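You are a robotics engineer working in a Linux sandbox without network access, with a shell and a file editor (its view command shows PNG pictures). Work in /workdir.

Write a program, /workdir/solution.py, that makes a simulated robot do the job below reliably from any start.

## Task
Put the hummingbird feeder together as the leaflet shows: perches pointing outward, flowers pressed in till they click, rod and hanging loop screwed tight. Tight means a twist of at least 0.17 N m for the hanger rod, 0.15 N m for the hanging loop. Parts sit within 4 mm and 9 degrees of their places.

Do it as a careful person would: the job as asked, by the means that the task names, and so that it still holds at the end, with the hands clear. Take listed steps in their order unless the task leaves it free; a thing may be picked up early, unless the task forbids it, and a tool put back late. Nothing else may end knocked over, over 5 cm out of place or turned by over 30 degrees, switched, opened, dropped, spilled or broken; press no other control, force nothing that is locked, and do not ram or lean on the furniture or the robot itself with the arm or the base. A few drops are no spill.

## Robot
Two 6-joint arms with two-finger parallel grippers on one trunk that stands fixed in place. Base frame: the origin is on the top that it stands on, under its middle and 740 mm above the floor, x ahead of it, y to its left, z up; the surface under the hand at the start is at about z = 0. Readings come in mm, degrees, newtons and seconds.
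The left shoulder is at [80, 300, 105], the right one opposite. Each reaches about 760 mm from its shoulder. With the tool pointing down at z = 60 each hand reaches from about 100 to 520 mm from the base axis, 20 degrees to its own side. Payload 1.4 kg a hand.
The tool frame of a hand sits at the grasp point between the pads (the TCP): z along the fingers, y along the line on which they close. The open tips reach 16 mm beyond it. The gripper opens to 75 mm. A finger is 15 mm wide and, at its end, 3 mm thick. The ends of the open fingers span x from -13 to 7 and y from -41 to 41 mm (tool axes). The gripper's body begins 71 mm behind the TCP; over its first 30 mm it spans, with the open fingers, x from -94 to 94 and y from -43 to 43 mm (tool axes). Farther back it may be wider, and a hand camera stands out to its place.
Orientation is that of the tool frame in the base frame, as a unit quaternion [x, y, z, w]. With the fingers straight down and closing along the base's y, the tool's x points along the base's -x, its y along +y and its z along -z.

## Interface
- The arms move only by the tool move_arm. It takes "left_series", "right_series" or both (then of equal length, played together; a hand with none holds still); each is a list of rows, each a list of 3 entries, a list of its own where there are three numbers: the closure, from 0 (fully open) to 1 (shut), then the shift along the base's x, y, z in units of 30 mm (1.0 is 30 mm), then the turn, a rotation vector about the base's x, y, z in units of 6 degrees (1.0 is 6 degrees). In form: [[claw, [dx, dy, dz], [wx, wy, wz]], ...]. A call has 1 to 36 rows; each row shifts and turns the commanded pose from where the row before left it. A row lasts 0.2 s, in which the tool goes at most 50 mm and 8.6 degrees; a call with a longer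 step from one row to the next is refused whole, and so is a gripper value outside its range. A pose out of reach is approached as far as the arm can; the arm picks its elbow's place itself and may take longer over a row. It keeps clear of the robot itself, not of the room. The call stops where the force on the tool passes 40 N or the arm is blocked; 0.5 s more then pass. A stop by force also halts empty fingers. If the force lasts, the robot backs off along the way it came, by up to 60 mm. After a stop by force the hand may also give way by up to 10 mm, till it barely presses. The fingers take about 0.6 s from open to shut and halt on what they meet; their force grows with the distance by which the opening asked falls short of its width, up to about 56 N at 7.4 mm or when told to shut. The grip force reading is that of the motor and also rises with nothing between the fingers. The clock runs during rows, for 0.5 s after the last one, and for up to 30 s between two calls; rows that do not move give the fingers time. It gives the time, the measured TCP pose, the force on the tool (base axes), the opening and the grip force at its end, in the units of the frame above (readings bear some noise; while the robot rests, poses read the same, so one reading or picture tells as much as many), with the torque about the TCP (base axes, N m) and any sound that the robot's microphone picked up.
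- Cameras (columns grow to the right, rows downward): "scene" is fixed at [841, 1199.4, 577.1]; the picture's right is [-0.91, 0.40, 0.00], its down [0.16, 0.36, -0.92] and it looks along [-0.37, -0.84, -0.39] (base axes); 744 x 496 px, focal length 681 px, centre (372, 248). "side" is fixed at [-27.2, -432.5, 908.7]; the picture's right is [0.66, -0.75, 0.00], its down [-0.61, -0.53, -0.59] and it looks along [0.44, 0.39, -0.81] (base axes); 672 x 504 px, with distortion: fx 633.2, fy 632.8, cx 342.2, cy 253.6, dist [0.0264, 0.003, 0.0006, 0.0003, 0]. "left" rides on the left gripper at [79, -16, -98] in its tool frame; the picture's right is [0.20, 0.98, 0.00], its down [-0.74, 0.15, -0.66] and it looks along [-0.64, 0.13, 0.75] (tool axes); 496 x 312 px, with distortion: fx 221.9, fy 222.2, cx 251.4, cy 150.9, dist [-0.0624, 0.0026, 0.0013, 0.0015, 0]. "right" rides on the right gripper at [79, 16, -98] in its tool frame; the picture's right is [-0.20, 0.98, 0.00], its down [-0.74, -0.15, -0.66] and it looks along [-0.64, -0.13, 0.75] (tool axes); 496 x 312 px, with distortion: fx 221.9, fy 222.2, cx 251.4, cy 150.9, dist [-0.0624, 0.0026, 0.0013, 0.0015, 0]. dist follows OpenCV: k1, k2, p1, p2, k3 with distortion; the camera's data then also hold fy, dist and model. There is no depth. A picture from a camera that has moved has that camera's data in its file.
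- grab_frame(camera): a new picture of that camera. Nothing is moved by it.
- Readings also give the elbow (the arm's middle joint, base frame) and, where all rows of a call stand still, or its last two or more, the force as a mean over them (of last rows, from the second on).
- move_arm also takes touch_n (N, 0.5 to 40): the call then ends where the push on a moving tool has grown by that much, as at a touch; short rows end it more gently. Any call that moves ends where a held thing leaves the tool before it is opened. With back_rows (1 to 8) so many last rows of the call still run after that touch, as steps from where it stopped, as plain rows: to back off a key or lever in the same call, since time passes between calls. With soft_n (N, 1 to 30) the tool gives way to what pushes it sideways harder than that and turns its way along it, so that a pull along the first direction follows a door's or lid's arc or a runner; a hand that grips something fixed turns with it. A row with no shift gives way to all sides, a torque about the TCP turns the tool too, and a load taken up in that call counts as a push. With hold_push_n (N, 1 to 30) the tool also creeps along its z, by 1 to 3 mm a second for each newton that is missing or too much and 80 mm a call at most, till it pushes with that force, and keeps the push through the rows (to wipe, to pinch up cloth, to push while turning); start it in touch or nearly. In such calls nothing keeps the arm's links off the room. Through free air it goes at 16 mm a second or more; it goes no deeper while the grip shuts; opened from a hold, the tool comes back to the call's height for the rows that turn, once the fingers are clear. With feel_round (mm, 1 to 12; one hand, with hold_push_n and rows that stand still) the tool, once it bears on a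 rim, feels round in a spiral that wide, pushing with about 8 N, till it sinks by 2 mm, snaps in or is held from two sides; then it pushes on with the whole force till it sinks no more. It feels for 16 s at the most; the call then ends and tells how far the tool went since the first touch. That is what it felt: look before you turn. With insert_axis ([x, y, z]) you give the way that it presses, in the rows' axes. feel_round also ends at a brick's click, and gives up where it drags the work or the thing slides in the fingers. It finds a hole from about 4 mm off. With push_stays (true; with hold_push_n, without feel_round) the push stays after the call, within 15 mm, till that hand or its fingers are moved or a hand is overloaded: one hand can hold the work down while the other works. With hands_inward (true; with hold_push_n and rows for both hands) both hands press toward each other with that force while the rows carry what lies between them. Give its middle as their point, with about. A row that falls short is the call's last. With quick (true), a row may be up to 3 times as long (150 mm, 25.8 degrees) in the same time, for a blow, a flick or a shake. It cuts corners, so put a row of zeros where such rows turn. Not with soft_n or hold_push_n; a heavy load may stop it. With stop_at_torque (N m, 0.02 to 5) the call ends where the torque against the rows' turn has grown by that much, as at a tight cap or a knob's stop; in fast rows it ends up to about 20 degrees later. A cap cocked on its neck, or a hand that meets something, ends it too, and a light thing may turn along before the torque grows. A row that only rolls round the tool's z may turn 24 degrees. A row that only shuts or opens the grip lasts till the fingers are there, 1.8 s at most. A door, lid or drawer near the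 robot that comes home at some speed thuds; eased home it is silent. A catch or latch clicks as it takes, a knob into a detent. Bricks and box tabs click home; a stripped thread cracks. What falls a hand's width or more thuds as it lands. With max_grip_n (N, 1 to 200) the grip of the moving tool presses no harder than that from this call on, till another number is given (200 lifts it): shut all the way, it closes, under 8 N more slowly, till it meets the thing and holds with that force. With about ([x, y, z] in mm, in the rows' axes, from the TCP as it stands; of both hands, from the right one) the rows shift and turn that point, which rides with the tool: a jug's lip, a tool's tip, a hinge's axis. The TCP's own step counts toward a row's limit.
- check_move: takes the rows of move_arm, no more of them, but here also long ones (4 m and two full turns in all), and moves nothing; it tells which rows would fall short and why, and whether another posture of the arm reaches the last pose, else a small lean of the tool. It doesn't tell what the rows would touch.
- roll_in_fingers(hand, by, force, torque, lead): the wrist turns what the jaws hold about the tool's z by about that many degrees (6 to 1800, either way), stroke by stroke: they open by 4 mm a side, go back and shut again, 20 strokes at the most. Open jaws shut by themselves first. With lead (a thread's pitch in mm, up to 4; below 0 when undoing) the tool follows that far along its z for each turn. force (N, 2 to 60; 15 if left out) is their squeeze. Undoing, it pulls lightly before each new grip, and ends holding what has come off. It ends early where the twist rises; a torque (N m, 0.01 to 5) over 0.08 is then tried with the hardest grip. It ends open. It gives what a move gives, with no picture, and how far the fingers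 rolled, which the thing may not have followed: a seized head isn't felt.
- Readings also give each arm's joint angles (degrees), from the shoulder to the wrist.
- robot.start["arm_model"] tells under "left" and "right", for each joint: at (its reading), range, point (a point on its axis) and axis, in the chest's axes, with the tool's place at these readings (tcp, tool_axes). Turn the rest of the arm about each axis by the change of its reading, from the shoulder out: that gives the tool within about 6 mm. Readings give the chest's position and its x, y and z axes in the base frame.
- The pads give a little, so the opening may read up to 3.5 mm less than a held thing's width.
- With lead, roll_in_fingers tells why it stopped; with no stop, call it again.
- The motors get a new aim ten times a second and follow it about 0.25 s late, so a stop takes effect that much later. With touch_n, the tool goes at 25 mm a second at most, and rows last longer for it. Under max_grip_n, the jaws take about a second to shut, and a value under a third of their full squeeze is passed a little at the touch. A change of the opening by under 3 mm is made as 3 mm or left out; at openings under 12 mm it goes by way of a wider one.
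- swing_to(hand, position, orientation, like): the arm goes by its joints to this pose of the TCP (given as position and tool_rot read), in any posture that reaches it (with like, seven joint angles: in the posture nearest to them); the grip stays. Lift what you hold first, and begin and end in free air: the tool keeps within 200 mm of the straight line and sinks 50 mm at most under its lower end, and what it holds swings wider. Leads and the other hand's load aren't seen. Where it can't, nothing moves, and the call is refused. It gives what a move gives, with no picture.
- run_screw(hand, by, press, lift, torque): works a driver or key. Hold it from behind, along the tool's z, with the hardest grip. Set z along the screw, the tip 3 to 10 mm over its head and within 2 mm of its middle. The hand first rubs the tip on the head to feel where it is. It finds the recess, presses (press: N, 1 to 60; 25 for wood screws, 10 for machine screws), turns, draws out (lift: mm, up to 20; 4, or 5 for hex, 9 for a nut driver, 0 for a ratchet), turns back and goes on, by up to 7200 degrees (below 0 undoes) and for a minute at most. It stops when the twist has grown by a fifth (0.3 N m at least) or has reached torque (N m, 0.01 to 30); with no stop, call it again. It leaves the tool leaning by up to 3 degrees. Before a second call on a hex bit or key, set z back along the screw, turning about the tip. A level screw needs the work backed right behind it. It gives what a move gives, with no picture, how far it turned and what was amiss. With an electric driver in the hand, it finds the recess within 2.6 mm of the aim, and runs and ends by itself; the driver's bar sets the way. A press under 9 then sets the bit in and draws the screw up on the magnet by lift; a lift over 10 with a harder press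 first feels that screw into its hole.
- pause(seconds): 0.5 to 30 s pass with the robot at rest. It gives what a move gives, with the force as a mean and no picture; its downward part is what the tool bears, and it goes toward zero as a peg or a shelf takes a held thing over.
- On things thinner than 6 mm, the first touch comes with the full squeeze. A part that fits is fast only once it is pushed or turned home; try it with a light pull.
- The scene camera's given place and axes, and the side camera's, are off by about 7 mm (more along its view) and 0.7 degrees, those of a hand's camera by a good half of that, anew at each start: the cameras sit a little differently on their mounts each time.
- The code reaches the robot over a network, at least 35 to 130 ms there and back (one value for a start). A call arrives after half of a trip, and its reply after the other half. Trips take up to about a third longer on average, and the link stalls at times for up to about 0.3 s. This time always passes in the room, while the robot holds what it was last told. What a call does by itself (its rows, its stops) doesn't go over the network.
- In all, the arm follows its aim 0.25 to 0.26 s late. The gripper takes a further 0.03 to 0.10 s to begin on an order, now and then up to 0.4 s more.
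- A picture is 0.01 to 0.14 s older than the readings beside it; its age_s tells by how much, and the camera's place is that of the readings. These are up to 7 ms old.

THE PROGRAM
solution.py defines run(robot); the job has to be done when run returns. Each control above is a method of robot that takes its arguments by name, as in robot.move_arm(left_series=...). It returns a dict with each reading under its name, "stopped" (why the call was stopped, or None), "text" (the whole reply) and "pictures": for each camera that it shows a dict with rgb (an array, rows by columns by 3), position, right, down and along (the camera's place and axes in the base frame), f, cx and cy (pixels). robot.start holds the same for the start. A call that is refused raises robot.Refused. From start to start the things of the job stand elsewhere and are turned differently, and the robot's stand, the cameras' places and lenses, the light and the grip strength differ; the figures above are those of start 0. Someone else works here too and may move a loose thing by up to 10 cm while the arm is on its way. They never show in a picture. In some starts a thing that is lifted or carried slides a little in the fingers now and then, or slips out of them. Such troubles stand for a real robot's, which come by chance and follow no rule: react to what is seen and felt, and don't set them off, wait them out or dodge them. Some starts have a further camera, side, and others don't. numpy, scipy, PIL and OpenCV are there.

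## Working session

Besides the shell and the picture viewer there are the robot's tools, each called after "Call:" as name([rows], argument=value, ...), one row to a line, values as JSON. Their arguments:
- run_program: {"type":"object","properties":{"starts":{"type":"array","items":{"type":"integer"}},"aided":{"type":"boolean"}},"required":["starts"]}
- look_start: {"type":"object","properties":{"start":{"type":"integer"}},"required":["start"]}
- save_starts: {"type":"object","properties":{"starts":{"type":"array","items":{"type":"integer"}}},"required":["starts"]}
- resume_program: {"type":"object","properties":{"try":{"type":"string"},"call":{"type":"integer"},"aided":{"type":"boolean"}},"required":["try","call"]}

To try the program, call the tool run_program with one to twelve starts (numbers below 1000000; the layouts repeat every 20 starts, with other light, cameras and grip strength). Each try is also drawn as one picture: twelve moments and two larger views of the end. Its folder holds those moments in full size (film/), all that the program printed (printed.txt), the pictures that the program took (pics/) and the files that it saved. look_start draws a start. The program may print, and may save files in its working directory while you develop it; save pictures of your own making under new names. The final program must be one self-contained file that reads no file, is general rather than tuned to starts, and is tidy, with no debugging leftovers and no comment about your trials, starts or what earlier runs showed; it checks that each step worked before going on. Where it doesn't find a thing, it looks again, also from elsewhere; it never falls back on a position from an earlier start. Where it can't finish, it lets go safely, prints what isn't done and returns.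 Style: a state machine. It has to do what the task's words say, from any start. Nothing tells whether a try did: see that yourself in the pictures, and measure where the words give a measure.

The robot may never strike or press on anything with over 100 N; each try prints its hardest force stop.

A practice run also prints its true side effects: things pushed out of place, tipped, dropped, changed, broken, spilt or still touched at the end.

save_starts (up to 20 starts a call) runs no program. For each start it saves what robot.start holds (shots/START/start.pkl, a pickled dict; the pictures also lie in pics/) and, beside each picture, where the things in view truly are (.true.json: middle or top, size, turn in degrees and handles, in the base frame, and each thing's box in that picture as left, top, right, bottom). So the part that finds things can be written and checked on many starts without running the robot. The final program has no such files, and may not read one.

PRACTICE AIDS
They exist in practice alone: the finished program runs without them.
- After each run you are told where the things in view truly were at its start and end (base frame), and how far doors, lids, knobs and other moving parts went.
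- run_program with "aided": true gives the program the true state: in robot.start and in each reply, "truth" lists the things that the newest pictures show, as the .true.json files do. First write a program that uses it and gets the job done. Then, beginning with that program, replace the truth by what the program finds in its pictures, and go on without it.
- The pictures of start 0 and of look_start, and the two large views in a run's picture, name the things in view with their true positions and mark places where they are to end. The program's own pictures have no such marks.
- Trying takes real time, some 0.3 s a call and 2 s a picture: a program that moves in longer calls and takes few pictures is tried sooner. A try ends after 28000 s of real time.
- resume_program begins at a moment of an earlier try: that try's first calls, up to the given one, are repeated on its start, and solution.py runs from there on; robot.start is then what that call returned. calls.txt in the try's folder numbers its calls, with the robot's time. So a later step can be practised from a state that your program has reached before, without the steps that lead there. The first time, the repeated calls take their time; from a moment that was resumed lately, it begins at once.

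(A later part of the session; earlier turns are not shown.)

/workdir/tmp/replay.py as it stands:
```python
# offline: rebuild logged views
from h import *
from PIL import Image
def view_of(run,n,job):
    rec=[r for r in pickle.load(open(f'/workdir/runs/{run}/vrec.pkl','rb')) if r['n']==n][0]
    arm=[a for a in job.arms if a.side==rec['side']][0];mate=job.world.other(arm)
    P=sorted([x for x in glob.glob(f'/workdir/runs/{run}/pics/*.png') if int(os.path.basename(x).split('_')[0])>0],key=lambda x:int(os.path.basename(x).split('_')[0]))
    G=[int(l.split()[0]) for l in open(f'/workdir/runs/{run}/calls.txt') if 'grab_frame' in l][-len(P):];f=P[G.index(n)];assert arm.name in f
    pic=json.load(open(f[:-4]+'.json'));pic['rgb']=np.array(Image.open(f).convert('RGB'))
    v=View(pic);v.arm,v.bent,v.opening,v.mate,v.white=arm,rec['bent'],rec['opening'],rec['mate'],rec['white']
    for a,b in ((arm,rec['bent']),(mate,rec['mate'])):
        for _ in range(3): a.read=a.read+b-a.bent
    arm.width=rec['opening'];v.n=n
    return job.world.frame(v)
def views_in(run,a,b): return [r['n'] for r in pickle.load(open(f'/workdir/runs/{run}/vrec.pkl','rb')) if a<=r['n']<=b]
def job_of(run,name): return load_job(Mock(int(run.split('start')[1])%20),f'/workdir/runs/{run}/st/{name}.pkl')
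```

```bash
cd /workdir; cat src/p90_job.py | tail -n +341
```

```text
        return (arm.pose @ arm.hold - self.goal())[2, 3]

    def measure(self, arm, doubt):
        """One picture tells both how the part is held and where its socket is, so the arm's own errors drop out."""
        view = self.world.look(arm)
        load = arm.load.kind.mesh.at(arm.pose @ arm.hold)
        self.sight_feeder([view], load, doubt)
        if self.step.carrier is COVER:
            self.feeder.sight_cover([view], load)
        if not self.sight_load(arm, view):
            self.move.mounts = False
            raise Trouble(f"the {arm.load.kind.name} is not seen well in the fingers")
        if self.watched:
            self.cross_check(arm, view)

    def cross_check(self, arm, own):
        """The other hand's camera looks across the holding hand's line of sight, and corrects where the socket is."""
        feeder, view = self.feeder, self.world.look(self.world.other(arm))
        T, mesh, gripper = arm.pose @ arm.hold, arm.load.kind.mesh, gripper_mesh(arm.width).at(arm.pose)
        whole = fit([view], feeder.mesh(), feeder.T, spread((5, 5, 3), (0.5, 0.5, 2)), mesh.at(T) + gripper, 16, levelled(feeder.T), most=400)
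        others = feeder.mesh().at(whole.T) + gripper
        part = fit([view], mesh, best_shift(view, mesh, T, 8, others), spread(3, 3), others, 4, T, np.zeros(3))
        if min(whole.score, part.score) > 0.5:
            miss = (feeder.T @ inv(whole.T) @ part.T - T)[:3, 3]
            mine, theirs = vagueness(own, T[:3, 3]), vagueness(view, T[:3, 3]) + np.linalg.inv(part.info)[:3, :3]
            feeder.move_to(moved(feeder.T, -mine @ np.linalg.solve(mine + theirs, miss)))

    def post_watcher(self, arm):
        self.rounds += 1
        q = watching_posture(self.world, self.world.other(arm), self.rounds)
        if q is not None:
            self.world.go(self.world.other(arm), q)
            self.watched, self.taps = True, []

    def line_up(self):
        step, arm = self.step, self.move.arm
        tools = self.feeder.goals(step) @ inv(arm.hold)
        prices = np.array([gap(T, arm.pose)[1] / 200 for T in tools])
        k = cheapest_end(self.world, arm, arm.load, shift(z=2) @ tools, prices, self.move.grip, step.rise)[1]
        self.tries += 1
        if k is None or self.tries > 5:
            self.move.mounts = False
            return self.lay_down
        self.seat = self.feeder.seats(step)[k]
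        if not self.watched or gap(tools[k], arm.pose)[1] > 10:
            self.world.park(self.world.other(arm))
            self.watched = False
        self.world.go(arm, moved(tools[k], step.rise * UP))
        self.measure(arm, 4)
        if gap(tools[k], self.goal() @ inv(arm.hold))[1] > 6:
            return self.line_up
        if not self.watched and (self.taps or step.kind in (MOAT, LOOP)):
            self.post_watcher(arm)
            self.measure(arm, 2)
        return self.enter

    def aim_off(self, arm):
        """How far beside the socket to aim. A picture leaves distances in doubt, and the height of a tap on the rim tells them."""
        sight = unit(apply(arm.pose, arm.hold[:3, 3]) - apply(arm.pose, arm.mount[:3, 3]))
        error = np.clip(sum(self.taps) / (len(self.taps) + 0.2) / sight[2], -3, 3) * sight * (1, 1, 0) * (not self.watched)
        k = max(len(self.taps) - 1, 0)
        return error + rz(heading(sight)) @ (0.8 * np.cos(2.4 * k), 0.4 * np.sin(2.4 * k), 0) * k ** 0.5

    def enter(self):
        """Sets the part's end into the mouth of its socket."""
        step, arm = self.step, self.move.arm
        off = self.aim_off(arm)
        for _ in range(3):
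            arm.hover(moved(self.goal(step.touch), off) @ inv(arm.hold), arm.hold[:3, 3], step.lead + 4)
            self.measure(arm, 1.5)
            if norm(arm.miss(arm.hold[:3, 3], self.goal(step.touch)[:3, 3] + off)) < 0.9:
                break
        arm.heard = ""
        arm.nod(arm.hold[:3, 3], self.goal(step.touch - 7)[2, 3])
        if -3.5 < self.height(arm) - step.touch < -1.5:
            arm.stir(5, 6)
        if self.height(arm) - step.touch < -3.5:
            return self.push_home
        self.measure(arm, 1.5)
        self.taps.append(self.height(arm) - step.touch)
        arm.line(moved(arm.pose, (step.lead + 10) * UP), 4)
        return self.enter if len(self.taps) % (4 if self.watched else 2) else self.line_up

    def push_home(self):
        step, arm = self.step, self.move.arm
        arm.line(moved(arm.pose, -self.height(arm) * UP), 2.5, free=False)
        arm.press(3)
        for force in (9, 16) if step.kind is FLOWER else ():
            if "snap" not in arm.heard:
                arm.press(force, 4)
        for radius in (4, 7):
            if self.height(arm) > min(0.4 * step.touch, 5.5) and "snap" not in arm.heard:
                arm.stir(radius, 8)
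        if step.kind is LOOP:
            self.measure(arm, 1.5)
        aside = norm((arm.pose @ arm.hold - self.goal())[:2, 3])
        if "snap" not in arm.heard and not (-2.5 < self.height(arm) < min(0.55 * step.touch, 6.5) and aside < 6.5):
            raise Trouble(f"the {step.kind.name} did not go home")
        self.feeder.attach(arm.load, inv(self.feeder.T) @ self.goal())
        self.let_go(arm, self.move.grip.width, step.rise)
        self.move.thing.tight = step.kind is FLOWER and "snap" in arm.heard
        return self.check_part

    def press_flower(self):
        """Presses a flower that has not clicked yet with the tips of the shut fingers."""
        arm, flower = self.move.arm, self.feeder.slack(self.step)[0]
        tool = flower.T @ inv(arm.hold)
        self.world.go(arm, moved(tool, 25 * UP))
        self.feeder.sight([self.world.look(arm)], doubt=2)
        arm.grip(0, 10)
        top = apply(flower.T, (0, 0, 22))
        arm.hover(moved(tool, top - apply(tool, FINGERTIP)), FINGERTIP, 5, 0.8)
        arm.nod(FINGERTIP, top[2] - 3)
        self.tries += 1
        for force in (10, 16, 22, 28, 33):
            if "snap" not in arm.heard:
                arm.press(force, 4)
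        arm.press(0)
        arm.line(moved(arm.pose, 30 * UP), 5)
        arm.grip(self.move.grip.width + SLACK)
        if "snap" not in arm.heard:
            print("a flower does not click, however hard it is pressed")
        flower.tight = "snap" in arm.heard or self.tries > 2
        return self.decide

    def sight_mounted(self, thing, views):
        """Fits a mounted part afresh; gives the fit, and whether that is in its place."""
        found = fit(views, thing.kind.mesh, thing.T, spread(2, 5), self.feeder.mesh([thing]).at(self.feeder.T))
        tilt = gap(found.T, thing.T)[1] if thing.kind is PERCH else angle_between(found.T[:3, 2], UP) / DEG
        return found, norm(apply(found.T, thing.kind.centre) - thing.centre) < 3.5 and tilt < 8

    def confirm(self, thing, views, arm=None):
        """Makes sure that a mounted part sits in its place, by a closer look if need be. If it does not, it counts as loose again."""
        found, seated = self.sight_mounted(thing, views)
        if seated and found.score > 0.55:
            return
        views = self.close_looks(thing.centre, 3, arm)
        self.sight_feeder(views)
        found, seated = self.sight_mounted(thing, views)
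        if seated and found.score > 0.35:
            return
        if found.score > 0.55:
            thing.T = found.T
        else:
            self.lose(thing, thing.centre)
        thing.place, thing.tight = None, False
        raise Trouble(f"the {thing.kind.name} does not sit in its place")

    def check_part(self):
        arm, thing = self.move.arm, self.move.thing
        views = [self.world.look(arm)]
        self.feeder.sight(views)
        self.confirm(thing, views, arm)
        print(f"{thing.kind.name} {len(self.feeder.parts(thing.kind))} is on")
        self.setbacks = self.tries = self.turned = self.stalls = self.draws = 0
        return self.decide

    # ------------------------------------------------------------ screwing
    def hub(self):
        return apply(self.feeder.T, (0, 0, self.step.thread.height))

    def facing(self):
        """The heading of the part that is being screwed on, if it is a flat one."""
        return heading(self.feeder.parts(LOOP)[0].T[:3, 0]) if self.step.kind is LOOP else None

    def take_thread(self):
        """Brings an open hand round the part, where it has a long stroke before it."""
        world, thread, facing = self.world, self.step.thread, self.facing()
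        strokes = plan_strokes(world, self.hub(), thread)
        if not strokes:
            raise Trouble(f"no hand can turn the {self.step.kind.name}")
        self.stroke = max(strokes, key=lambda stroke: min(stroke.room(facing if self.home else None), 170 * DEG)
                          + stroke.tool[2, 2] * -0.8 + 0.2 * (stroke.arm is self.move.arm))
        arm, start = self.stroke.arm, self.stroke.start(facing)
        world.park(world.other(arm))
        arm.grip(thread.opening)
        self.sight_feeder(self.look_from(arm, [self.stroke.at(self.hub(), start)[0] @ shift(z=-35)]))
        arm.line(self.stroke.at(self.hub(), start)[0], 5)
        return self.tighten if self.home else self.screw

    def swing(self, to, down=0.0, step=7.5, **how):
        """Leads the hand round the feeder's axis to a heading."""
        stroke = self.stroke
        headings = np.linspace(stroke.now(), to, int(abs(to - stroke.now()) / (step * DEG)) + 2)[1:]
        stroke.arm.follow(stroke.arm.reach(stroke.at(self.hub() - down * UP, headings)), **how)

    def twist(self, to, limit, **how):
        """Turns the part in the fingers; tells whether its torque reached a limit."""
        try:
            self.swing(to, free=False, stop_at_torque=limit, **how)
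        except Trouble as trouble:
            if "torque" not in str(trouble):
                raise
            return True
        return False

    def grip_thread(self, squeeze):
        self.stroke.arm.grip(0, squeeze)
        if self.stroke.arm.width < self.step.thread.width - 3.5:
            raise Trouble(f"the fingers missed the {self.step.kind.name}")

    def note_turn(self, facing):
        """Books where the part that is being screwed on has got to."""
        step = self.step
        sunk = step.thread.travel if self.home else min(self.turned, step.thread.travel)
        self.feeder.attach(self.feeder.parts(step.kind)[0], pose(rz(facing - heading(self.feeder.T[:3, 0])), step.seats[0][:3, 3] - sunk * UP))

    def screw(self):
        """One stroke. A stall shows that the thread is home if it comes when it is due, or again and again."""
        kind, thread, stroke, arm = self.step.kind, self.step.thread, self.stroke, self.stroke.arm
        self.grip_thread(thread.squeeze)
        start = stroke.now()
        stalled = arm.width > thread.width + 4 or self.twist(stroke.last, 0.12, down=0.4)
        self.turned, self.stalls = self.turned + (start - stroke.now()) / (2 * np.pi), (self.stalls + 1) * stalled
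        self.home = stalled and (self.turned > thread.turns or self.stalls > 2)
        self.note_turn(stroke.now())
        if self.turned > 2 * thread.travel + 4:
            raise Trouble(f"the {kind.name} does not come home")
        arm.grip(thread.opening)
        if not self.home:
            self.swing(stroke.start(self.facing()))
        view = self.world.look(arm)
        self.feeder.sight([view], doubt=1.5)
        if self.home and kind is LOOP:
            loop = self.feeder.parts(LOOP)[0]
            fits = [fit([view], LOOP.mesh, loop.T @ pose(rz(turn * DEG)), spread(1, (1, 1, 15)), reach=4) for turn in (0, 20, 40)]
            self.note_turn(heading(max(fits, key=lambda found: found.score).T[:3, 0]))
            if stroke.room(self.facing()) < 45 * DEG:
                self.back_off(arm)
                return self.take_thread
        return self.tighten if self.home else self.screw

    def tighten(self):
        """Presses the feeder down so that it stays, and draws the thread up bit by bit till the twist is ample or the pads slip."""
        thread, stroke, arm = self.step.thread, self.stroke, self.stroke.arm
        thing, start = self.feeder.parts(self.step.kind)[0], min(stroke.start(self.facing()), stroke.first - 6 * DEG)
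        self.swing(start + 6 * DEG, still=0)
        self.swing(start)
        self.grip_thread(200)
        arm.press(thread.press)
        twist = 0.0
        for to in np.arange(start, max(start - thread.draw * DEG, stroke.last), -6 * DEG)[1:]:
            if twist < AMPLE:
                twist = max(twist, AMPLE if self.twist(to, AMPLE, step=2, still=0) else arm.felt[5] - IDLE_TWIST)
        arm.press(0)
        self.home = twist > 0.1
        self.turned, self.draws = self.turned + (start - stroke.now()) / (2 * np.pi), self.draws + self.home
        self.note_turn(stroke.now())
        arm.grip(thread.opening)
        self.back_off(arm)
        if twist > TIGHT or (self.draws > 3 and twist > BARELY_TIGHT):
            print(f"{thing.kind.name} is tight, at about {twist:.2f} N m")
            thing.tight, self.home, self.setbacks = True, False, 0
        elif self.draws > 5:
            raise Trouble(f"the {thing.kind.name} does not get tight")
        return self.decide

    def inspect(self):
        """A last look at the small parts, which a hand might have brushed out of their places."""
        views = self.close_looks(apply(self.feeder.T, (0, 0, 50)), 3, None, 280, 360)
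        self.feeder.sight(views)
        for thing in self.feeder.parts(PERCH) + self.feeder.parts(FLOWER):
            self.confirm(thing, views)
        self.inspected = True
        return self.decide

    # ------------------------------------------------------------ when something has gone wrong
    def back_off(self, arm):
        """Takes a hand away from whatever it is close to."""
        if self.world.clearance(arm, arm.q[None], arm.balls(), other=False)[0] < 12:
            arm.follow(self.world.way_out(arm, arm.width, 50)[1])

    def recover(self):
        """Stops pushing, notes what has been dropped, and brings the hands into free air."""
        self.watched = False
        for arm in self.arms:
            if arm.load and arm.width < self.move.grip.width / 2:
                if self.move.mounts and self.seat is not None and norm((arm.pose - self.goal())[:2, 3]) < 70:
                    self.feeder.attach(arm.load, inv(self.feeder.T) @ self.goal())
                self.lose(arm.load, arm.pose[:3, 3])
                arm.load = None
            with contextlib.suppress(Trouble):
                arm.press(-BASIN_WEIGHT * (arm.load is not None and arm.load.kind is BASIN))
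            with contextlib.suppress(Trouble):
                if not arm.load and arm.closure == 1:
                    arm.grip(min(arm.width + SLACK, WIDEST))
                self.back_off(arm)
            arm.resync()
        return self.decide

    def stand_down(self):
        """Lets go safely, takes the hands clear and tells what is not done."""
        for action in [self.lay_down] * any(arm.load for arm in self.arms) + [self.recover] * bool(self.setbacks) + [
                lambda arm=arm: self.world.park(arm) for arm in self.arms]:
            try:
                action()
            except (Trouble, self.robot.Refused) as trouble:
                print(f"standing down: {trouble}")
        if self.lost:
            self.world.things.remove(self.lost)
        left = self.feeder.steps_left() if self.feeder else STEPS
        print("not done: " + ", ".join(step.kind.name for step in left) if left else "the feeder is together")


def run(robot):
    Job(robot).run()
```

```bash
cd /workdir; cat src/p40_arm.py; sed -n 1,130p src/p30_body.py
```

```text
# ---------------------------------------------------------------- moving an arm
STIFFNESS = np.array([80, 80, 80, 10, 10, 10.0])                 # N m for a radian
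FRICTION = np.array([0.29, 0.32, 0.32, 0.52, 0.58, 0.48]) * DEG  # how far an unloaded joint trails its aim
DRAG = 0.115 / STIFFNESS                                         # and how much farther for a N m of load
GIVE = np.array([0.04, 0.04, 0.05, 0.33, 0.7, 0.4]) * DEG        # unread bending for a N m
PLAY = np.array([0.1, 0.05, 0.01, 0.01, 0.03, 0.05]) * DEG       # unread slack in the gears
RUN_UP = np.array([1.2, 1.2, 1.2, 1.8, 1.8, 1.8]) * DEG
FREE, NOD = np.zeros(6), np.eye(6)[1]


class Trouble(Exception):
    """A step did not work out; the state machine decides what to try next."""


class Lag:
    """How far each joint comes to rest behind its aim, learnt as the arm moves."""

    def __init__(self):
        self.weights = np.tile([1.0, 0.0, 0.0], (6, 1))
        self.doubt = np.tile(np.diag([0.15, 0.4, 0.12 * DEG]) ** 2, (6, 1, 1))

    @staticmethod
    def terms(load, direction):
        return np.stack([direction * (FRICTION + DRAG * np.abs(load)), DRAG * load, np.ones_like(load)], -1)

    def expect(self, load, direction):
        return (self.terms(load, direction) * self.weights).sum(-1)

    def learn(self, joints, load, direction, lag):
        misses = np.clip(lag - self.expect(load, direction), -0.5 * DEG, 0.5 * DEG)
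        for k in np.flatnonzero(joints):
            terms = self.terms(load, direction)[k]
            gain = self.doubt[k] @ terms / (terms @ self.doubt[k] @ terms + (0.18 * DEG) ** 2)
            self.weights[k] += gain * misses[k]
            self.doubt[k] += np.diag([0.01, 0.02, 0.015 * DEG]) ** 2 - np.outer(gain, terms @ self.doubt[k])


class Arm:
    """One arm. Poses are true ones: the readings are corrected by what calibration has found."""

    def __init__(self, robot, name):
        self.robot, self.name, self.side = robot, name, SIDES[name]
        self.base, self.offsets, self.mount = np.eye(4), np.zeros(6), stated_mount(self.side)
        self.lag, self.direction = Lag(), np.zeros(6)
        self.push = FREE               # force and torque that the tool is told to exert
        self.closure, self.squeeze = 0.0, 200
        self.load = self.hold = None   # the thing in the fingers, and its pose in the tool's frame
        self.heard, self.white = "", None   # sounds so far; the table's colour in this arm's camera
        self.foot = np.array([60.0, 300 * self.side])
        self.shunned = []              # postures that the arm has failed to get to
        self.take(robot.start)
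        self.aim = self.read.copy()

    def take(self, reply):
        self.reply, key = reply, self.name + "_"
        self.read = inverse(self.side, pose(Rotation.from_quat(reply[key + "tool_rot"]).as_matrix(), reply[key + "position"]))
        self.felt = np.r_[reply.get(key + "mean force", reply[key + "wrist_force"]), reply[key + "ft_torque"]]
        self.width = reply[key + "grip_width"]
        self.heard += " " + str(reply.get("heard", ""))

    def torques(self, q, wrench):
        return jacobian(self.side, q).T @ (wrench * [1e-3, 1e-3, 1e-3, 1, 1, 1]) if wrench.any() else np.zeros(6)

    @property
    def bent(self):
        """The joint angles as read, with the bending and slack that the motors don't see."""
        load = weight_torques(self.side, self.read) - self.torques(self.read, self.push)
        return self.read + GIVE * load - PLAY * self.direction

    @property
    def q(self):
        return self.bent + self.offsets

    @property
    def pose(self):
        return self.tools(self.q)[0]

    def tools(self, Q):
        return self.base @ link_frames(self.side, Q)[-1]

    def reach(self, tools):
        return inverse(self.side, inv(self.base) @ tools)

    def room(self, Q):
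        """Degrees left to the nearest joint limit, to the stretched elbow, to the wrist over the foot, or to a shunned posture."""
        room = np.minimum(Q - LOWEST - np.maximum(self.offsets, 0), HIGHEST + np.minimum(self.offsets, 0) - Q).min(-1)
        room = np.minimum(room, (Q[..., 2] - FOREARM_BEND - 24 * DEG) / 2) / DEG
        room = np.minimum(room, (wrist_radius(Q) - 45) / 3)
        for q in self.shunned[-6:]:
            room = np.minimum(room, 0.35 * np.linalg.norm(Q - q, axis=-1) / DEG - 1)
        return np.where(np.isnan(room), -99.0, room)

    def body(self, Q, tool_balls):
        """Balls that fill the whole arm, for each of some postures."""
        return np.concatenate([carry(self.base @ F, balls) for F, balls in zip(link_frames(self.side, Q), LINK_BALLS + [tool_balls])], 1)

    def balls(self, width=None):
        balls = hand_balls(self.side, self.width if width is None else width)
        return balls if self.load is None else np.vstack([balls, carry(self.hold[None], self.load.kind.balls)[0]])

    def resync(self):
        """Gives the arm an absolute aim where it stands, in free air."""
        T = forward(self.side, self.read)
        self.aim = self.read.copy()
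        self.take(self.robot.swing_to(hand=self.name, position=T[:3, 3].tolist(),
                                      orientation=Rotation.from_matrix(T[:3, :3]).as_quat().tolist()))

    def rows(self, aims):
        rows, before = [], forward(self.side, self.aim)
        for T in link_frames(self.side, aims)[-1]:
            step, turn = (T[:3, 3] - before[:3, 3]) / 30, rotvec(T[:3, :3] @ before[:3, :3].T) / (6 * DEG)
            parts = int(max(norm(step) / 1.6, norm(turn) / 1.4)) + 1
            rows += [[self.closure, (step / parts).tolist(), (turn / parts).tolist()]] * parts
            before = T
        return rows

    def send(self, aims, still=2, **extra):
        """Plays joint aims, one a row; raises Trouble if the robot did not go through with them."""
        aims = np.clip(aims, LOWEST + 0.3 * DEG, HIGHEST - 0.3 * DEG)
        rows = self.rows(aims) + [[self.closure, [0, 0, 0], [0, 0, 0]]] * still
        for first in range(0, len(rows), 36):
            reply = self.robot.move_arm(**{self.name + "_series": rows[first:first + 36]}, max_grip_n=self.squeeze, **extra)
            self.take(reply)
            short = [k for k in reply if "out of reach" in k]
            if reply["stopped"] or short:
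                self.aim = self.read.copy()
                self.shunned += [self.q, aims[-1]] * bool(short)
                raise Trouble(f"the {self.name} arm was stopped: {reply['stopped'] or short[0]}")
        self.aim = aims[-1].copy()

    def follow(self, path, push=None, still=2, free=True, **extra):
        """Goes through true joint angles, each joint led by its lag, while what the tool exerts goes over to push."""
        push = self.push if push is None else push
        at, run, aims = self.q, np.zeros(6), []
        for q, share in zip(path, np.linspace(0, 1, len(path) + 1)[1:]):
            effort = self.torques(q, self.push + share * (push - self.push))
            load = weight_torques(self.side, q) - effort
            step = np.where(np.abs(q - at) > 0.06 * DEG, q - at, 0)
            run = np.where(step * run < 0, step, run + step)
            at, self.direction = at + step, np.where(run, np.sign(run), self.direction)
            aims.append(q - self.offsets - GIVE * load + PLAY * self.direction + effort / STIFFNESS
                        + self.lag.expect(load, np.clip(run / (0.15 * DEG), -1, 1)))
        self.push = push
        self.send(np.array(aims), still, **extra)
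        if free and still >= 2 and not push.any():
            self.lag.learn(np.abs(run) > 0.7 * DEG, load, self.direction, self.aim - self.read)

    def straight(self, A, B, step=8.0, turn=3.0):
        """Joint angles along the straight way between two poses."""
        count = int(max(np.array(gap(A, B)) / (step, turn))) + 1
        path = self.reach(np.array([blend(A, B, (k + 1) / count) for k in range(count)]))
        if self.room(path).min() < -4:
            self.shunned.append(self.q)
            raise Trouble(f"the {self.name} arm cannot go straight there")
        return path

    def line(self, T, step=8.0, **how):
        self.follow(self.straight(self.pose, T, step), **how)

    def travel(self, corners):
        """Goes by the joints through corner postures, easing in and out of each leg."""
        path, at = [], self.q
        for q in corners:
            tools = self.tools(np.linspace(at, q, 9))
            length = np.sum([gap(A, B) for A, B in zip(tools, tools[1:])], 0)
            count = int(max(length / (32, 6.2))) + 2
            t = np.arange(1, count + 1) / count
            path += list(at + (t - 0.5 * np.sin(2 * np.pi * t) / (2 * np.pi))[:, None] * (q - at))
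            at = q
        self.follow(np.array(path))

    def lever(self, q, tip):
        """How a point of the tool moves for a radian of each joint."""
        points = self.tools(q + 1e-4 * np.vstack([np.zeros(6), np.eye(6)])) @ np.r_[tip, 1]
        return (points[1:, :3] - points[0, :3]).T / 1e-4

    def miss(self, tip, target):
        """By how much a nod of the shoulder would take the tool's tip past a target."""
        turn = (target - apply(self.pose, tip))[2] / self.lever(self.q, tip)[2, 1]
        miss = apply(self.tools(self.q + NOD * turn)[0], tip) - target
        return miss * (1, 1, 0)

    def hover(self, T, tip, height=3.5, tolerance=0.45):
        """Stops where a nod of the shoulder alone brings the tool's tip to where pose T has it.

        The joints stick on small corrections, so every attempt is a fresh run-up."""
        target, lead = apply(T, tip), np.zeros(3)
        J = self.lever(self.reach(T), tip)
        signs = np.array([1, 1, 1, -1, -np.sign(J[:, 0] @ J[:, 4]) or 1, 1])
        run_up = signs * RUN_UP
        run_up[1] += max(J[2] @ run_up + 5, 0) / -J[2, 1]
        for attempt in range(9):
            q = self.reach(moved(T, lead)) + NOD * height / J[2, 1]
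            self.follow(q - np.outer([1, 1, 0.6, 0.3, 0.1, 0], run_up))
            miss = self.miss(tip, target)
            if norm(miss) < tolerance + 0.06 * attempt:
                break
            lead -= miss / (attempt + 2)

    def nod(self, tip, height):
        """Lowers the tool's tip to a height by the shoulder alone."""
        turn = (height - apply(self.pose, tip)[2]) / self.lever(self.q, tip)[2, 1]
        self.follow(self.q + np.outer(np.linspace(0, turn, 5)[1:], NOD), free=False)

    def press(self, force, rows=3):
        """Pushes straight down where the tool stands."""
        self.follow(np.tile(self.q, (rows, 1)), np.r_[0, 0, -force, 0, 0, 0], free=False)

    def stir(self, radius, depth):
        """Aims deeper and leads the tool round in a small spiral, so that what it holds finds its hole."""
        T, share = self.pose, np.arange(1, 25) / 24
        offsets = radius * np.sin(np.pi * share)[:, None] ** 0.5 * np.c_[np.cos(6 * np.pi * share), np.sin(6 * np.pi * share), 0 * share]
        self.follow(self.reach(np.array([moved(T, offset - depth * UP) for offset in offsets])), free=False)

    def grip(self, width, squeeze=200):
        self.closure, self.squeeze = float(np.clip(1 - width / WIDEST, 0, 1)), squeeze
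        self.send(self.aim[None], 2)

    def picture(self):
        reply = self.robot.grab_frame(camera=self.name)
        self.heard += " " + str(reply.get("heard", ""))
        view = View(reply["pictures"][self.name])
        view.arm, view.bent, view.opening = self, self.bent, self.width
        return view
# ---------------------------------------------------------------- the arms' geometry
SIDES = {"left": 1, "right": -1}
LOWEST = np.array([-148, -88, 2, -88, -88, -118]) * DEG
HIGHEST = np.array([148, 118, 175, 88, 88, 118]) * DEG
WRIST_TO_TCP = np.array([44.0, 0.0, 166.2])
FOREARM, FOREARM_BEND = np.hypot(60, 245), np.arctan2(60, 245)
WIDEST, FINGERTIP = 75.0, np.array([1.2, 0.0, 16.0])

# A finger in slices along the tool's z: z, back edge, front edge, inner face, outer face.
FINGER_SLICES = np.array([[-55, -82, 6.8, 4.0, 23.0], [-48, -64, 6.7, 3.2, 21.8], [-33, -46.2, 6.7, 2.0, 15.7],
                          [-18, -33.5, 6.9, 1.2, 8.7], [-3, -18.8, 6.4, 0.0, 5.6], [8, -9.7, 6.4, 0.0, 3.9],
                          [13, -4.9, 6.6, 0.0, 2.5], [14, -2.2, 4.5, 0.0, 2.0]])


def spins(axis, angles):
    """A stack of rotations about one axis of the frame."""
    i, j = (axis + 1) % 3, (axis + 2) % 3
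    T = np.tile(np.eye(4), (len(angles), 1, 1))
    T[:, i, i] = T[:, j, j] = np.cos(angles)
    T[:, j, i] = np.sin(angles)
    T[:, i, j] = -T[:, j, i]
    return T


def link_frames(side, Q):
    """Frames of the upper arm, forearm, wrist, wrist's end and tool for rows of joint angles."""
    a, b, c, d, e, f = np.atleast_2d(Q).T
    upper = shift(60, 300 * side) @ spins(2, a) @ shift(20, 0, 105) @ spins(1, b)
    fore = upper @ shift(z=264) @ spins(1, c)
    wrist = fore @ shift(-60, 0, 245) @ spins(1, d)
    end = wrist @ shift(z=74) @ spins(0, -e)
    return upper, fore, wrist, end, end @ spins(2, f) @ shift(*WRIST_TO_TCP)


def forward(side, q):
    return link_frames(side, q)[-1][0]


def inverse(side, T):
    """Joint angles for a tool pose or a stack of them; NaN where the arm is too short."""
    R = T[..., :3, :3]
    W = T[..., :3, 3] - R @ WRIST_TO_TCP - (60, 300 * side, 0)
    a = np.arctan2(W[..., 1], W[..., 0])
    ahead = np.cos(a)[..., None] * R[..., 0, :] + np.sin(a)[..., None] * R[..., 1, :]
    across = np.cos(a)[..., None] * R[..., 1, :] - np.sin(a)[..., None] * R[..., 0, :]
    pitch = np.arctan2(ahead[..., 2], R[..., 2, 2]) % (2 * np.pi)
    r = np.hypot(W[..., 0], W[..., 1]) - 20 - 74 * np.sin(pitch)
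    z = W[..., 2] - 105 - 74 * np.cos(pitch)
    cosine = (r * r + z * z - 264 ** 2 - FOREARM ** 2) / (2 * 264 * FOREARM)
    bend = np.arccos(np.where(np.abs(cosine) < 1, cosine, np.nan))
    b = np.arctan2(r, z) - np.arctan2(FOREARM * np.sin(bend), 264 + FOREARM * np.cos(bend))
    c = bend + FOREARM_BEND
    return np.stack([a, b, c, pitch - b - c, np.arcsin(np.clip(across[..., 2], -1, 1)),
                     np.arctan2(across[..., 0], across[..., 1])], -1)


def wrist_radius(Q):
    """How far out from the arm's foot the wrist's end is."""
    b, c, d = Q[..., 1], Q[..., 2], Q[..., 3]
    return 20 + 264 * np.sin(b) + FOREARM * np.sin(b + c - FOREARM_BEND) + 74 * np.sin(b + c + d)


def jacobian(side, q):
    """Shift (mm) and turn of the tool for a radian of each joint."""
    T = link_frames(side, q + 1e-5 * np.vstack([np.zeros(6), np.eye(6)]))[-1]
    turn = T[1:, :3, :3] @ T[0, :3, :3].T
    return np.c_[T[1:, :3, 3] - T[0, :3, 3], turn[:, 2, 1], turn[:, 0, 2], turn[:, 1, 0]].T / 1e-5


def weight_torques(side, q):
    """About what the arm's own weight does to each joint, in N m."""
    _, fore, wrist, _, tool = link_frames(side, q + 1e-4 * np.vstack([np.zeros(6), np.eye(6)]))
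    height = 0.9 * (tool @ (-35, 0, -100, 1))[:, 2] + 1.2 * wrist[:, 2, 3] + 1.5 * fore[:, 2, 3]
    return (height[0] - height[1:]) * 98.1


def finger_mesh(width):
    return union([loft([rect(back, front, *sorted((s * (width / 2 + inner), s * (width / 2 + outer))), z)
                        for z, back, front, inner, outer in FINGER_SLICES], FINGER) for s in (1, -1)])


def jaw_base_mesh(width):
    return box(-90, 7.5, -width / 2 - 25, width / 2 + 25, -62, -46, FINGER) + box(-90, 10, -50, 50, -85, -58, FINGER)


def gripper_mesh(width):
    return finger_mesh(width) + jaw_base_mesh(width)


def string_of_balls(start, end, radius, count):
    return np.c_[np.linspace(start, end, count), np.full(count, float(radius))]


def finger_balls():
    """Balls (x, y, z, radius) that fill the finger on the +y side of shut jaws."""
    balls = []
    for z in (13.5, 10, 6, 1.5, -4, -10, -17, -25, -34, -44, -54):
        back, front, inner, outer = (np.interp(z, FINGER_SLICES[:, 0], FINGER_SLICES[:, k]) for k in range(1, 5))
        r, y = (outer - inner) / 2, (outer + inner) / 2
        balls.append(string_of_balls((back + r, y, z), (front - r, y, z), r, int((front - back) / (2.5 + 1.3 * r)) + 1))
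    return np.vstack(balls)


FINGER_BALLS = finger_balls()
LINK_BALLS = [string_of_balls((0, 0, 30), (0, 0, 264), 45, 5),
              np.vstack([string_of_balls((-60, 0, 30), (-60, 0, 190), 38, 4), [[-60, 0, 245, 45]]]),
              np.array([[-50, 0, 74, 42], [0, 0, 45, 36]], float),
              np.array([[0, 0, 0, 38], [0, 0, 40, 36]], float)]


def hand_balls(side, width):
    """Balls that fill the fingers, the gripper's body and its camera, in the tool's frame."""
    finger = FINGER_BALLS + (0, width / 2, 0, 0)
    rail = [(x, y, -72, 14) for x in (-78, -55, -32, -5) for y in (-34, -12, 12, 34)]
    rest = [(-44, 0, -98, 36), (-75, 0, -95, 20), (5, -6 * side, -110, 8), (25, -9 * side, -110, 8),
            (45, -12 * side, -110, 8), (62, -14 * side, -110, 8), (88, -18 * side, -108, 21)]
    return np.vstack([finger, finger * (1, -1, 1, 1), rail, rest])


def carry(frames, balls):
    """Balls in each of a stack of frames."""
    centres = balls[:, :3] @ frames[:, :3, :3].transpose(0, 2, 1) + frames[:, None, :3, 3]
    return np.concatenate([centres, np.broadcast_to(balls[:, 3:], centres.shape[:2] + (1,))], -1)


def stated_mount(side):
    return stated_pose({"right": (0.202 * side, 0.979, 0), "down": (-0.739, 0.153 * side, -0.657),
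                        "along": (-0.643, 0.132 * side, 0.754), "position": (78.7, -16.2 * side, -98.8)})
```

```bash
cd /workdir; sed -n 186,225p runs/057_start25/log.txt; ls runs/057_start25 | head -30; cat tmp/brief.py; cat tmp/crop.py tmp/full.py
```

```text
check_part call 217 t 478
    fit asm v[218] s 0.84 seen 724 d [-0.5 -0.2  0.2  0.   0.1 -0.4]
    fit perch v[218] s 0.89 seen 218 d [-0.4 -1.  -0.9  2.4 -1.  -1. ]
  truth [308.0, -91.0, 24.0] -103.0 3 mine [306.4 -90.5  25.2] 
choose_part call 218 t 478
  plan perch [303. 228.  15.] [ 0.  0. -1.] left lay w 8 cost 38.6 tilts 45 56 to [251. 267.  38.]
approach call 218 t 478
   grip 75 -> 75.1 g 0.1
    fit perch v[221] s 0.91 seen 244 d [ 2.   0.8  0.  -1.2  3.1 -0. ]
grasp call 221 t 486
   grip 20 -> 19.6 g 0.1
   line err [-2.  -0.4 -3.1] F [-0.3 -0.7  1.2] 
    fit perch v[224, 221] s 0.91 seen 473 d [-0.4  0.4  2.  -1.1  3.6  0.6]
   line err [-0.8 -0.6 -1.5] F [0.2 0.  1.4] 
   grip 0 -> 13.0 g 33.1
  TROUBLE the fingers did not close on the perch as they should
recover call 226 t 494
   press -0.0 F [-0.4  0.2  1.5] 
   grip 25 -> 24.8 g 0.1
   press -0.0 F [ 0.5  0.8 -0.5] 
stand_back call 232 t 502
   grip 75 -> 74.7 g 0.2
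   grip 75 -> 75.1 g 0.0
search call 235 t 509
take_stock call 241 t 521
  stock [] leads []
choose_part call 241 t 521
  plan perch [304. 228.  15.] [ 0. -0. -1.] left lay w 8 cost 38.6 tilts 45 56 to [251. 267.  38.]
approach call 241 t 521
   grip 75 -> 74.7 g 0.1
    fit perch v[244] s 0.90 seen 245 d [ 1.7  0.6  0.2 -1.   2.8 -0.4]
grasp call 244 t 528
   grip 20 -> 20.3 g 0.1
   line err [-1.  -0.8 -0.1] F [-0.6 -0.8  1.3] 
    fit perch v[247, 244] s 0.86 seen 462 d [-0.1 -0.4  1.1 -1.3  3.4  0.1]
   line err [-0.2  0.   0.2] F [0.2 0.4 1.6] 
   grip 0 -> 13.0 g 32.7
  TROUBLE the fingers did not close on the perch as they should
recover call 249 t 535
   press -0.0 F [0.5 0.4 1. ] 
calls.txt
film
film.png
log.txt
m0.png
m1.png
pics
printed.txt
solution.py
st
tiles.pkl
vrec.pkl
import sys,re
# compact story of a log
for d in sys.argv[1:]:
    print('==',d);line='';hov=0
    for l in open(f'/workdir/runs/{d}/log.txt'):
        w=l.split()
        if not w: continue
        if w[0]=='plan':
            print(line);m=re.search(r'(left|right) (mount|lay) w ([\d.]+) cost ([\d.inf]+) tilts (\d+) (\d+)',l);line='%s %s %s %s w%s c%s t%s/%s:'%(call,w[1],m[1][0],m[2],m[3],m[4],m[5],m[6])
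        elif l[0]!=' ' and len(w)>2 and w[1]=='call':
            call=w[2];st=w[0]
            if st in('search','line_up','find_feeder_again','recover','inspect'): line+=' '+{'search':'S','line_up':'L','find_feeder_again':'FF','recover':'R','inspect':'I'}[st]
            if st=='screw': line+='s'
            if st=='take_thread': line+=' T'
            if st=='end': line+=' '+l.strip()
        elif w[0]=='cross' and st=='line_up': line+='W'
        elif w[0]=='press' and st=='press_flower' and w[1]!='0': line+=' P%s'%w[1]
        elif w[0]=='hover': line+='h'
        elif w[0]=='nod' and st=='enter': line+='[%s]'%w[-1]
        elif w[0]=='stir': line+='~%s'%w[-1]
        elif w[0]=='press' and st=='push_home' and w[1]!='0': line+=' p%s=%s'%(w[1],w[-1])
        elif w[0]=='heard': line+=' <%s>'%' '.join(w[1:])
        elif w[0]=='TROUBLE': line+=' !!(%s @%s)'%(' '.join(w[1:])[:90],call)
        elif w[0]=='truth' and st=='tighten': line+=' {%s}'%l[l.find('rod-basin'):].strip()
        elif w[0]=='swing' and st=='tighten': line+=' %s:%s'%(w[4],w[w.index('Mz')+1])
        elif w[0]=='STOP' and st in('screw','tighten'): line+='|'
        elif w[0]=='LETGO': line+=' '+l.strip()
        elif w[0]=='Traceback': line+=' TRACEBACK'
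    print(line)
# crop.py RUN:n ... -> tmp/o.png, the middle of hand pictures, enlarged
import sys,glob,os,cv2,numpy as np
L=[]
for a in sys.argv[1:]:
    run,n=a.split(':');n=int(n)
    P=sorted([x for x in glob.glob(f'/workdir/runs/{run}/pics/*.png') if int(os.path.basename(x).split('_')[0])>0],key=lambda x:int(os.path.basename(x).split('_')[0]))
    G=[int(l.split()[0]) for l in open(f'/workdir/runs/{run}/calls.txt') if 'grab_frame' in l][-len(P):]
    im=cv2.imread(P[G.index(n)])[70:230,170:330];im=cv2.resize(im,(360,360),interpolation=cv2.INTER_CUBIC);cv2.putText(im,a,(4,14),0,.5,(0,0,255),1);L.append(im)
c=min(len(L),4)
while len(L)%c: L.append(0*L[0])
cv2.imwrite('/workdir/tmp/o.png',np.vstack([np.hstack(L[i:i+c]) for i in range(0,len(L),c)]))
# full.py RUN:state_pickle:n ... -> whole pictures with the world's outlines
from replay import *
L=[]
for a in sys.argv[1:]:
    run,st_,n=a.split(':');job=job_of(run,st_);W=job.world;v=view_of(run,int(n),job)
    items=[(t.kind.mesh,t.T) for t in W.things if t.kind.material!=NOTHING and t not in [x.load for x in job.arms] and len(Outline(v,t.kind.mesh,t.T,None,100).pixel)]
    L.append(label(overlay(v,items,half=248,size=620,centre=np.array([248,156.]),gam=1)[115:505].copy(),a))
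while len(L)>1 and len(L)%2: L.append(0*L[0])
cv2.imwrite('/workdir/tmp/o.png',np.vstack([np.hstack(L[i:i+2]) for i in range(0,len(L),2)]))
```

```bash
cd /workdir/tmp; cat s27.py; cat ed.py; cat replay.py | head -60; ls ../runs/057_start25/st | head -40 | tr '\n' ' '; python crop.py 057_start25:247 057_start25:244
```

```text
from replay import *
def show(job):
    t=time.time()
    try: job.choose_part()
    except Trouble as e: print(e);return
    m=job.move
    print(m.thing.kind.name,m.thing.centre.round(),m.thing.T[2,:3].round(2),m.arm.name,'mount' if m.mounts else 'lay','w',m.grip.width,'cost %.1f'%m.cost,'tilts %d %d'%tuple(np.arccos(-(T@m.tool)[2,2])/DEG for T in (m.thing.T,m.goal)),'to',m.goal[:3,3].round(),m.goal[2,:3].round(2),'%.0fs'%(time.time()-t))
if __name__=='__main__':
  for a in '055_start103:575 055_start102:469 055_start102:495 055_start102:500 055_start102:524 055_start102:546 055_start102:618 055_start102:646 055_start101:708'.split():
    run,n=a.split(':');show(job_of(run,n+'_choose_part'))
def sub(p,*pairs):
    p='/workdir/src/'+p;import glob;p=glob.glob(p+'*')[0];s=open(p).read()
    for a,b in zip(pairs[::2],pairs[1::2]):
        assert s.count(a)==1,(s.count(a),a)
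        s=s.replace(a,b)
    open(p,'w').write(s)
def body(p,start,end,new):
    import glob;p=glob.glob('/workdir/src/'+p+'*')[0];s=open(p).read()
    a=s.index(start);b=s.index(end,a+1) if end else len(s)
    open(p,'w').write(s[:a]+new+s[b:])
# offline: rebuild logged views
from h import *
from PIL import Image
def view_of(run,n,job):
    rec=[r for r in pickle.load(open(f'/workdir/runs/{run}/vrec.pkl','rb')) if r['n']==n][0]
    arm=[a for a in job.arms if a.side==rec['side']][0];mate=job.world.other(arm)
    P=sorted([x for x in glob.glob(f'/workdir/runs/{run}/pics/*.png') if int(os.path.basename(x).split('_')[0])>0],key=lambda x:int(os.path.basename(x).split('_')[0]))
    G=[int(l.split()[0]) for l in open(f'/workdir/runs/{run}/calls.txt') if 'grab_frame' in l][-len(P):];f=P[G.index(n)];assert arm.name in f
    pic=json.load(open(f[:-4]+'.json'));pic['rgb']=np.array(Image.open(f).convert('RGB'))
    v=View(pic);v.arm,v.bent,v.opening,v.mate,v.white=arm,rec['bent'],rec['opening'],rec['mate'],rec['white']
    for a,b in ((arm,rec['bent']),(mate,rec['mate'])):
        for _ in range(3): a.read=a.read+b-a.bent
    arm.width=rec['opening'];v.n=n
    return job.world.frame(v)
def views_in(run,a,b): return [r['n'] for r in pickle.load(open(f'/workdir/runs/{run}/vrec.pkl','rb')) if a<=r['n']<=b]
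def job_of(run,name): return load_job(Mock(int(run.split('start')[1])%20),f'/workdir/runs/{run}/st/{name}.pkl')
100_approach.pkl 100_choose_part.pkl 103_grasp.pkl 110_line_up.pkl 112_enter.pkl 129_enter.pkl 141_line_up.pkl 146_enter.pkl 153_push_home.pkl 158_check_part.pkl 159_approach.pkl 159_choose_part.pkl 163_grasp.pkl 170_line_up.pkl 172_enter.pkl 178_enter.pkl 186_push_home.pkl 191_check_part.pkl 192_approach.pkl 192_choose_part.pkl 195_grasp.pkl 202_line_up.pkl 204_enter.pkl 212_push_home.pkl 217_check_part.pkl 218_approach.pkl 218_choose_part.pkl 221_grasp.pkl 226_recover.pkl 232_stand_back.pkl 235_search.pkl 241_approach.pkl 241_choose_part.pkl 244_grasp.pkl 249_recover.pkl 255_stand_back.pkl 258_search.pkl 264_approach.pkl 264_choose_part.pkl 267_grasp.pkl 
```

```bash
cd /workdir; cat tmp/h.py; cat build.sh; cat solution.py
```

```text
# dev harness around Job: logging, state pickles, overlay pictures
from xlib import *
import dev,io,traceback,resource
T0=time.time()
STATES='begin decide find_basin calibrate_arms take_stock search stand_back find_feeder_again choose_site choose_part approach grasp lay_down line_up enter push_home press_flower check_part take_thread screw tighten inspect recover'.split()
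def statics():
    D={}
    for n,v in vars(dev).items():
        if isinstance(v,Kind): D['K'+n]=v
    for nm,G in (('F',FIRM_GRIPS),('L',LOOSE_GRIPS)):
        for k,L in G.items():
            for i,g in enumerate(L): D[f'G{nm}{k.name}{i}']=g
    return D
def save_job(job,name):
    D={id(v):k for k,v in statics().items()};D[id(job.robot)]='robot'
    class P(pickle.Pickler):
        def persistent_id(s,o): return D.get(id(o))
    d={k:v for k,v in job.__dict__.items() if not callable(v) or k=='robot'}
    if len(d['views'])>3: d['views']=[]
    R=[a.reply for a in job.arms]
    for a in job.arms: a.reply={k:v for k,v in a.reply.items() if k!='pictures'}
    for v in d['views']: v._maps={}
    with open(name,'wb') as f: P(f).dump(d)
def load_job(robot,name):
    D=statics();D['robot']=robot
    class U(pickle.Unpickler):
        def persistent_load(s,k): return D[k]
    job=Job(robot);job.__dict__.update(U(open(name,'rb')).load())
    for a in job.arms: a.__dict__.setdefault('shunned',[])
    return job
class Rob(Counted):
    clock=0
    def __getattr__(s,k):
        def f(**a):
            s.n+=1;s.last=getattr(s.r,k)(**a)
            s.clock=s.last.get('clock',s.clock)
            if s.last.get('truth'): s.truth=s.last['truth']
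            if s.last.get('heard'): log('  heard',s.last['heard'])
            if s.last.get('stopped'): log('  STOP',s.last['stopped'][:100],*[(s.last[h+'_wrist_force'],s.last[h+'_ft_torque'],s.last[h+'_joint angles']) for h in('left','right') if h+'_series' in a])
            if [k for k in s.last if 'out of reach' in k]: log('  SHORT',*[(s.last[h+'_position'],s.last[h+'_joint angles']) for h in('left','right') if h+'_series' in a])
            return s.last
        return f
LOGF=None
def log(*a):
    print(*a,file=LOGF,flush=True)
FITS={};CUR=['',0];VREC=[]
def hook(job,robot):
    _fit=dev.fit
    def fit(views,mesh,T,*a,**k):
        f=_fit(views,mesh,T,*a,**k)
        if CUR[0] not in('find_basin','calibrate_arms','take_stock') and views:
            for v in views[:3]:
                if hasattr(v,'n'): FITS.setdefault(v.n,[v,CUR[0],{}])[2][len(mesh.V)]=(mesh,f.T,f.score)
            c=(mesh.V.min(0)+mesh.V.max(0))/2
            log('    fit',names.get(id(mesh),'asm'),'v%s'%[getattr(v,'n',0) for v in views],'s %.2f seen %d'%(f.score,f.seen),'d',(difference(f.T,T,c)*[1,1,1,57.3,57.3,57.3]).round(1))
        return f
    names={id(k.mesh):k.name for k in KN.values()};dev.fit=fit
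    _look=World.look
    def look(s,arm):
        v=_look(s,arm);v.n=robot.n;VREC.append(dict(n=v.n,state=CUR[0],side=arm.side,bent=v.bent,opening=v.opening,mate=v.mate,T=v.T,white=v.white));return v
    World.look=look
    def wrap_(cls,name,after):
        g=getattr(cls,name)
        def w(s,*a,**k):
            r=g(s,*a,**k);after(s,r,*a,**k);return r
        setattr(cls,name,w)
    def hgt(arm):
        return ' h %.1f'%job.height(arm) if CUR[0] in('enter','push_home') and arm.load else ''
    wrap_(Arm,'grip',lambda s,r,w,q=200:log('   grip',round(w),'->',s.width,'g',s.reply[s.name+'_grasp_force']))
    wrap_(Arm,'hover',lambda s,r,T,tip,*a:log('   hover miss',s.miss(tip,apply(T,tip))[:2].round(1),'n',robot.n,hgt(s)))
    wrap_(Arm,'nod',lambda s,r,tip,h:log('   nod to %.1f at %.1f'%(h,apply(s.pose,tip)[2]),'F',s.felt[:3].round(1),hgt(s)))
    wrap_(Arm,'press',lambda s,r,f,*a:log('   press',f,'F',s.felt[:3].round(1),hgt(s)))
    wrap_(Arm,'stir',lambda s,r,*a:log('   stir',a,'F',s.felt[:3].round(1),hgt(s)))
    wrap_(Arm,'line',lambda s,r,T,*a,**k:log('   line err',(s.pose-T)[:3,3].round(1),'F',s.felt[:3].round(1),hgt(s)))
    wrap_(Job,'swing',lambda s,r,to,*a,**k:log('   swing to %.0f at %.0f'%(to/DEG,s.stroke.now()/DEG),'F',s.stroke.arm.felt[:3].round(1),'Mz %.2f'%s.stroke.arm.felt[5],'z %.1f'%s.stroke.arm.pose[2,3],'off',(apply(s.stroke.arm.pose@inv(s.stroke.tool),np.zeros(3))-s.hub())[:2].round(1),s.stroke.arm.name[0],'lean %d'%(np.arccos(-s.stroke.tool[2,2])/DEG)))
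    wrap_(Job,'measure',lambda s,r,arm,d:log('   rel',(inv(s.goal())@arm.pose@arm.hold)[:3,3].round(1),(rotvec((inv(s.goal())@arm.pose@arm.hold)[:3,:3])/DEG).round(1),'miss',arm.miss(arm.hold[:3,3],s.goal(s.step.touch)[:3,3])[:2].round(1)))
    _cc=Job.cross_check
    def cc(s,arm,own):
        b=s.feeder.T.copy();_cc(s,arm,own);log('   cross',(s.feeder.T-b)[:3,3].round(1),'sights',*[unit(apply(arm.pose,arm.hold[:3,3])-(a.pose@a.mount)[:3,3]).round(1) for a in (arm,s.world.other(arm))])
    Job.cross_check=cc
    def state(name):
        g=getattr(Job,name)
        def w(s):
            if name=='decide': return g(s)
            CUR[0]=name;t=time.process_time();tiles()
            log('%s call %d t %.0f'%(name,robot.n,robot.clock))
            if name not in('begin','find_basin','calibrate_arms','take_stock'): save_job(s,f'st/{robot.n}_{name}.pkl')
            try: r=g(s)
            except (Trouble,robot.Refused) as e: log('  TROUBLE',e);raise
            m=s.move
            if name in('choose_part','choose_site') and m.arm: log('  plan',m.thing.kind.name,m.thing.centre.round(),m.thing.T[2,:3],m.arm.name,'mount' if m.mounts else 'lay','w',m.grip.width,'cost %.1f'%m.cost,'tilts %d %d'%tuple(np.arccos(-(T@m.tool)[2,2])/DEG for T in (m.thing.T,m.goal)),'to',m.goal[:3,3].round())
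            if name=='take_stock': log('  stock',[(k.name,len(s.world.all(k))) for k,n in WANTED+[(TRAY,1),(BOARD,1),(LEAFLET,1)] if len(s.world.all(k))!=n],'leads',s.leads)
            if name=='tighten' and 'truth' in robot.__dict__: robot.grab_frame(camera='scene')
            if name in('check_part','tighten','lay_down') or name=='screw':
                th=m.thing;c=apply(th.T,TC[th.kind.name]);L=[t for t in getattr(robot,'truth',[]) if KN.get(t['name']) is th.kind] if 'truth' in robot.__dict__ else []
                if L: t_=min(L,key=lambda t:norm(c-t['centre']));log('  truth',t_['centre'],t_['yaw'],t_['tilt'],'mine',c.round(1),yaws(robot) if name in('screw','tighten') else '')
            if time.process_time()-t>3: log('  cpu %.0f'%(time.process_time()-t))
            if STOP and STOP(s,name): return None
            return r
        w.__name__=name;setattr(Job,name,w)
    for n in STATES:
        if hasattr(Job,n): state(n)
def yaws(robot):
    Y={k:[t['yaw'] for t in robot.truth if k in t['name']] for k in('rod','loop','basin')}
    if not(Y['rod'] and Y['basin']): return ''
    return 'rod-basin %.0f loop-rod %.0f basin %.0f'%((Y['rod'][0]-Y['basin'][0])%360,(Y['loop'][0]-Y['rod'][0])%360 if Y['loop'] else -1,Y['basin'][0])
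STOP=None
TILES={}
def tiles():
    for n,(v,st_,D) in sorted(FITS.items()):
        L=sorted(D.values(),key=lambda d:len(d[0].V));small=L[0]
        TILES[n]=label(overlay(v,[(m,T) for m,T,_ in L],half=None if len(L)==1 else 95,size=240,centre=None if len(L)==1 else v.project(apply(small[1],small[0].V.mean(0)))[0]),'%d %s '%(n,st_[:6])+' '.join('%.2f'%d[2] for d in L))
    FITS.clear()
def pictures():
    tiles();P=[TILES[n] for n in sorted(TILES)]
    for k in range(0,len(P),40): mont(P[k:k+40],'m%d.png'%(k//40),8)
    pickle.dump(TILES,open('tiles.pkl','wb'))
def main(robot,resume=None,stop=None,script=None,plan=None):
    global LOGF,STOP
    LOGF=open('log.txt','w');STOP=stop;os.makedirs('st',exist_ok=True);robot=Rob(robot)
    if resume:
        f=glob.glob(f'/workdir/runs/{resume[0]}_start*/st/{resume[1]}_{resume[2]}.pkl') if '_' not in resume[0] else [f'/workdir/runs/{resume[0]}/st/{resume[1]}_{resume[2]}.pkl']
        job=load_job(robot,f[0]);robot.n=resume[1];Job.begin=lambda s:getattr(s,resume[2])
    else: job=Job(robot)
    hook(job,robot)
    import drops;drops.install(robot,plan)
    try: script(job,robot) if script else job.run()
    except Exception: log(traceback.format_exc());print(traceback.format_exc()[-700:])
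    finally:
        log('end call %d t %.0f cpu %.0f wall %.0f mem %.0f'%(robot.n,robot.clock,time.process_time(),time.time()-T0,resource.getrusage(resource.RUSAGE_SELF).ru_maxrss/1024));pickle.dump(VREC,open('vrec.pkl','wb'));pictures()
#!/bin/sh
# build.sh final -> self-contained solution.py ; build.sh dev -> harness
cd /workdir
if [ "$1" = final ]; then python - <<'PY'
import glob
open('solution.py','w').write('\n\n\n'.join(open(f).read().strip('\n') for f in sorted(glob.glob('src/p??_*.py')))+'\n')
PY
else printf "import sys;sys.path.insert(0,'/workdir/tmp')\nimport h\ndef run(robot): h.main(robot)\n" > solution.py; fi
import sys;sys.path.insert(0,'/workdir/tmp')
import h
def run(robot): h.main(robot)
```

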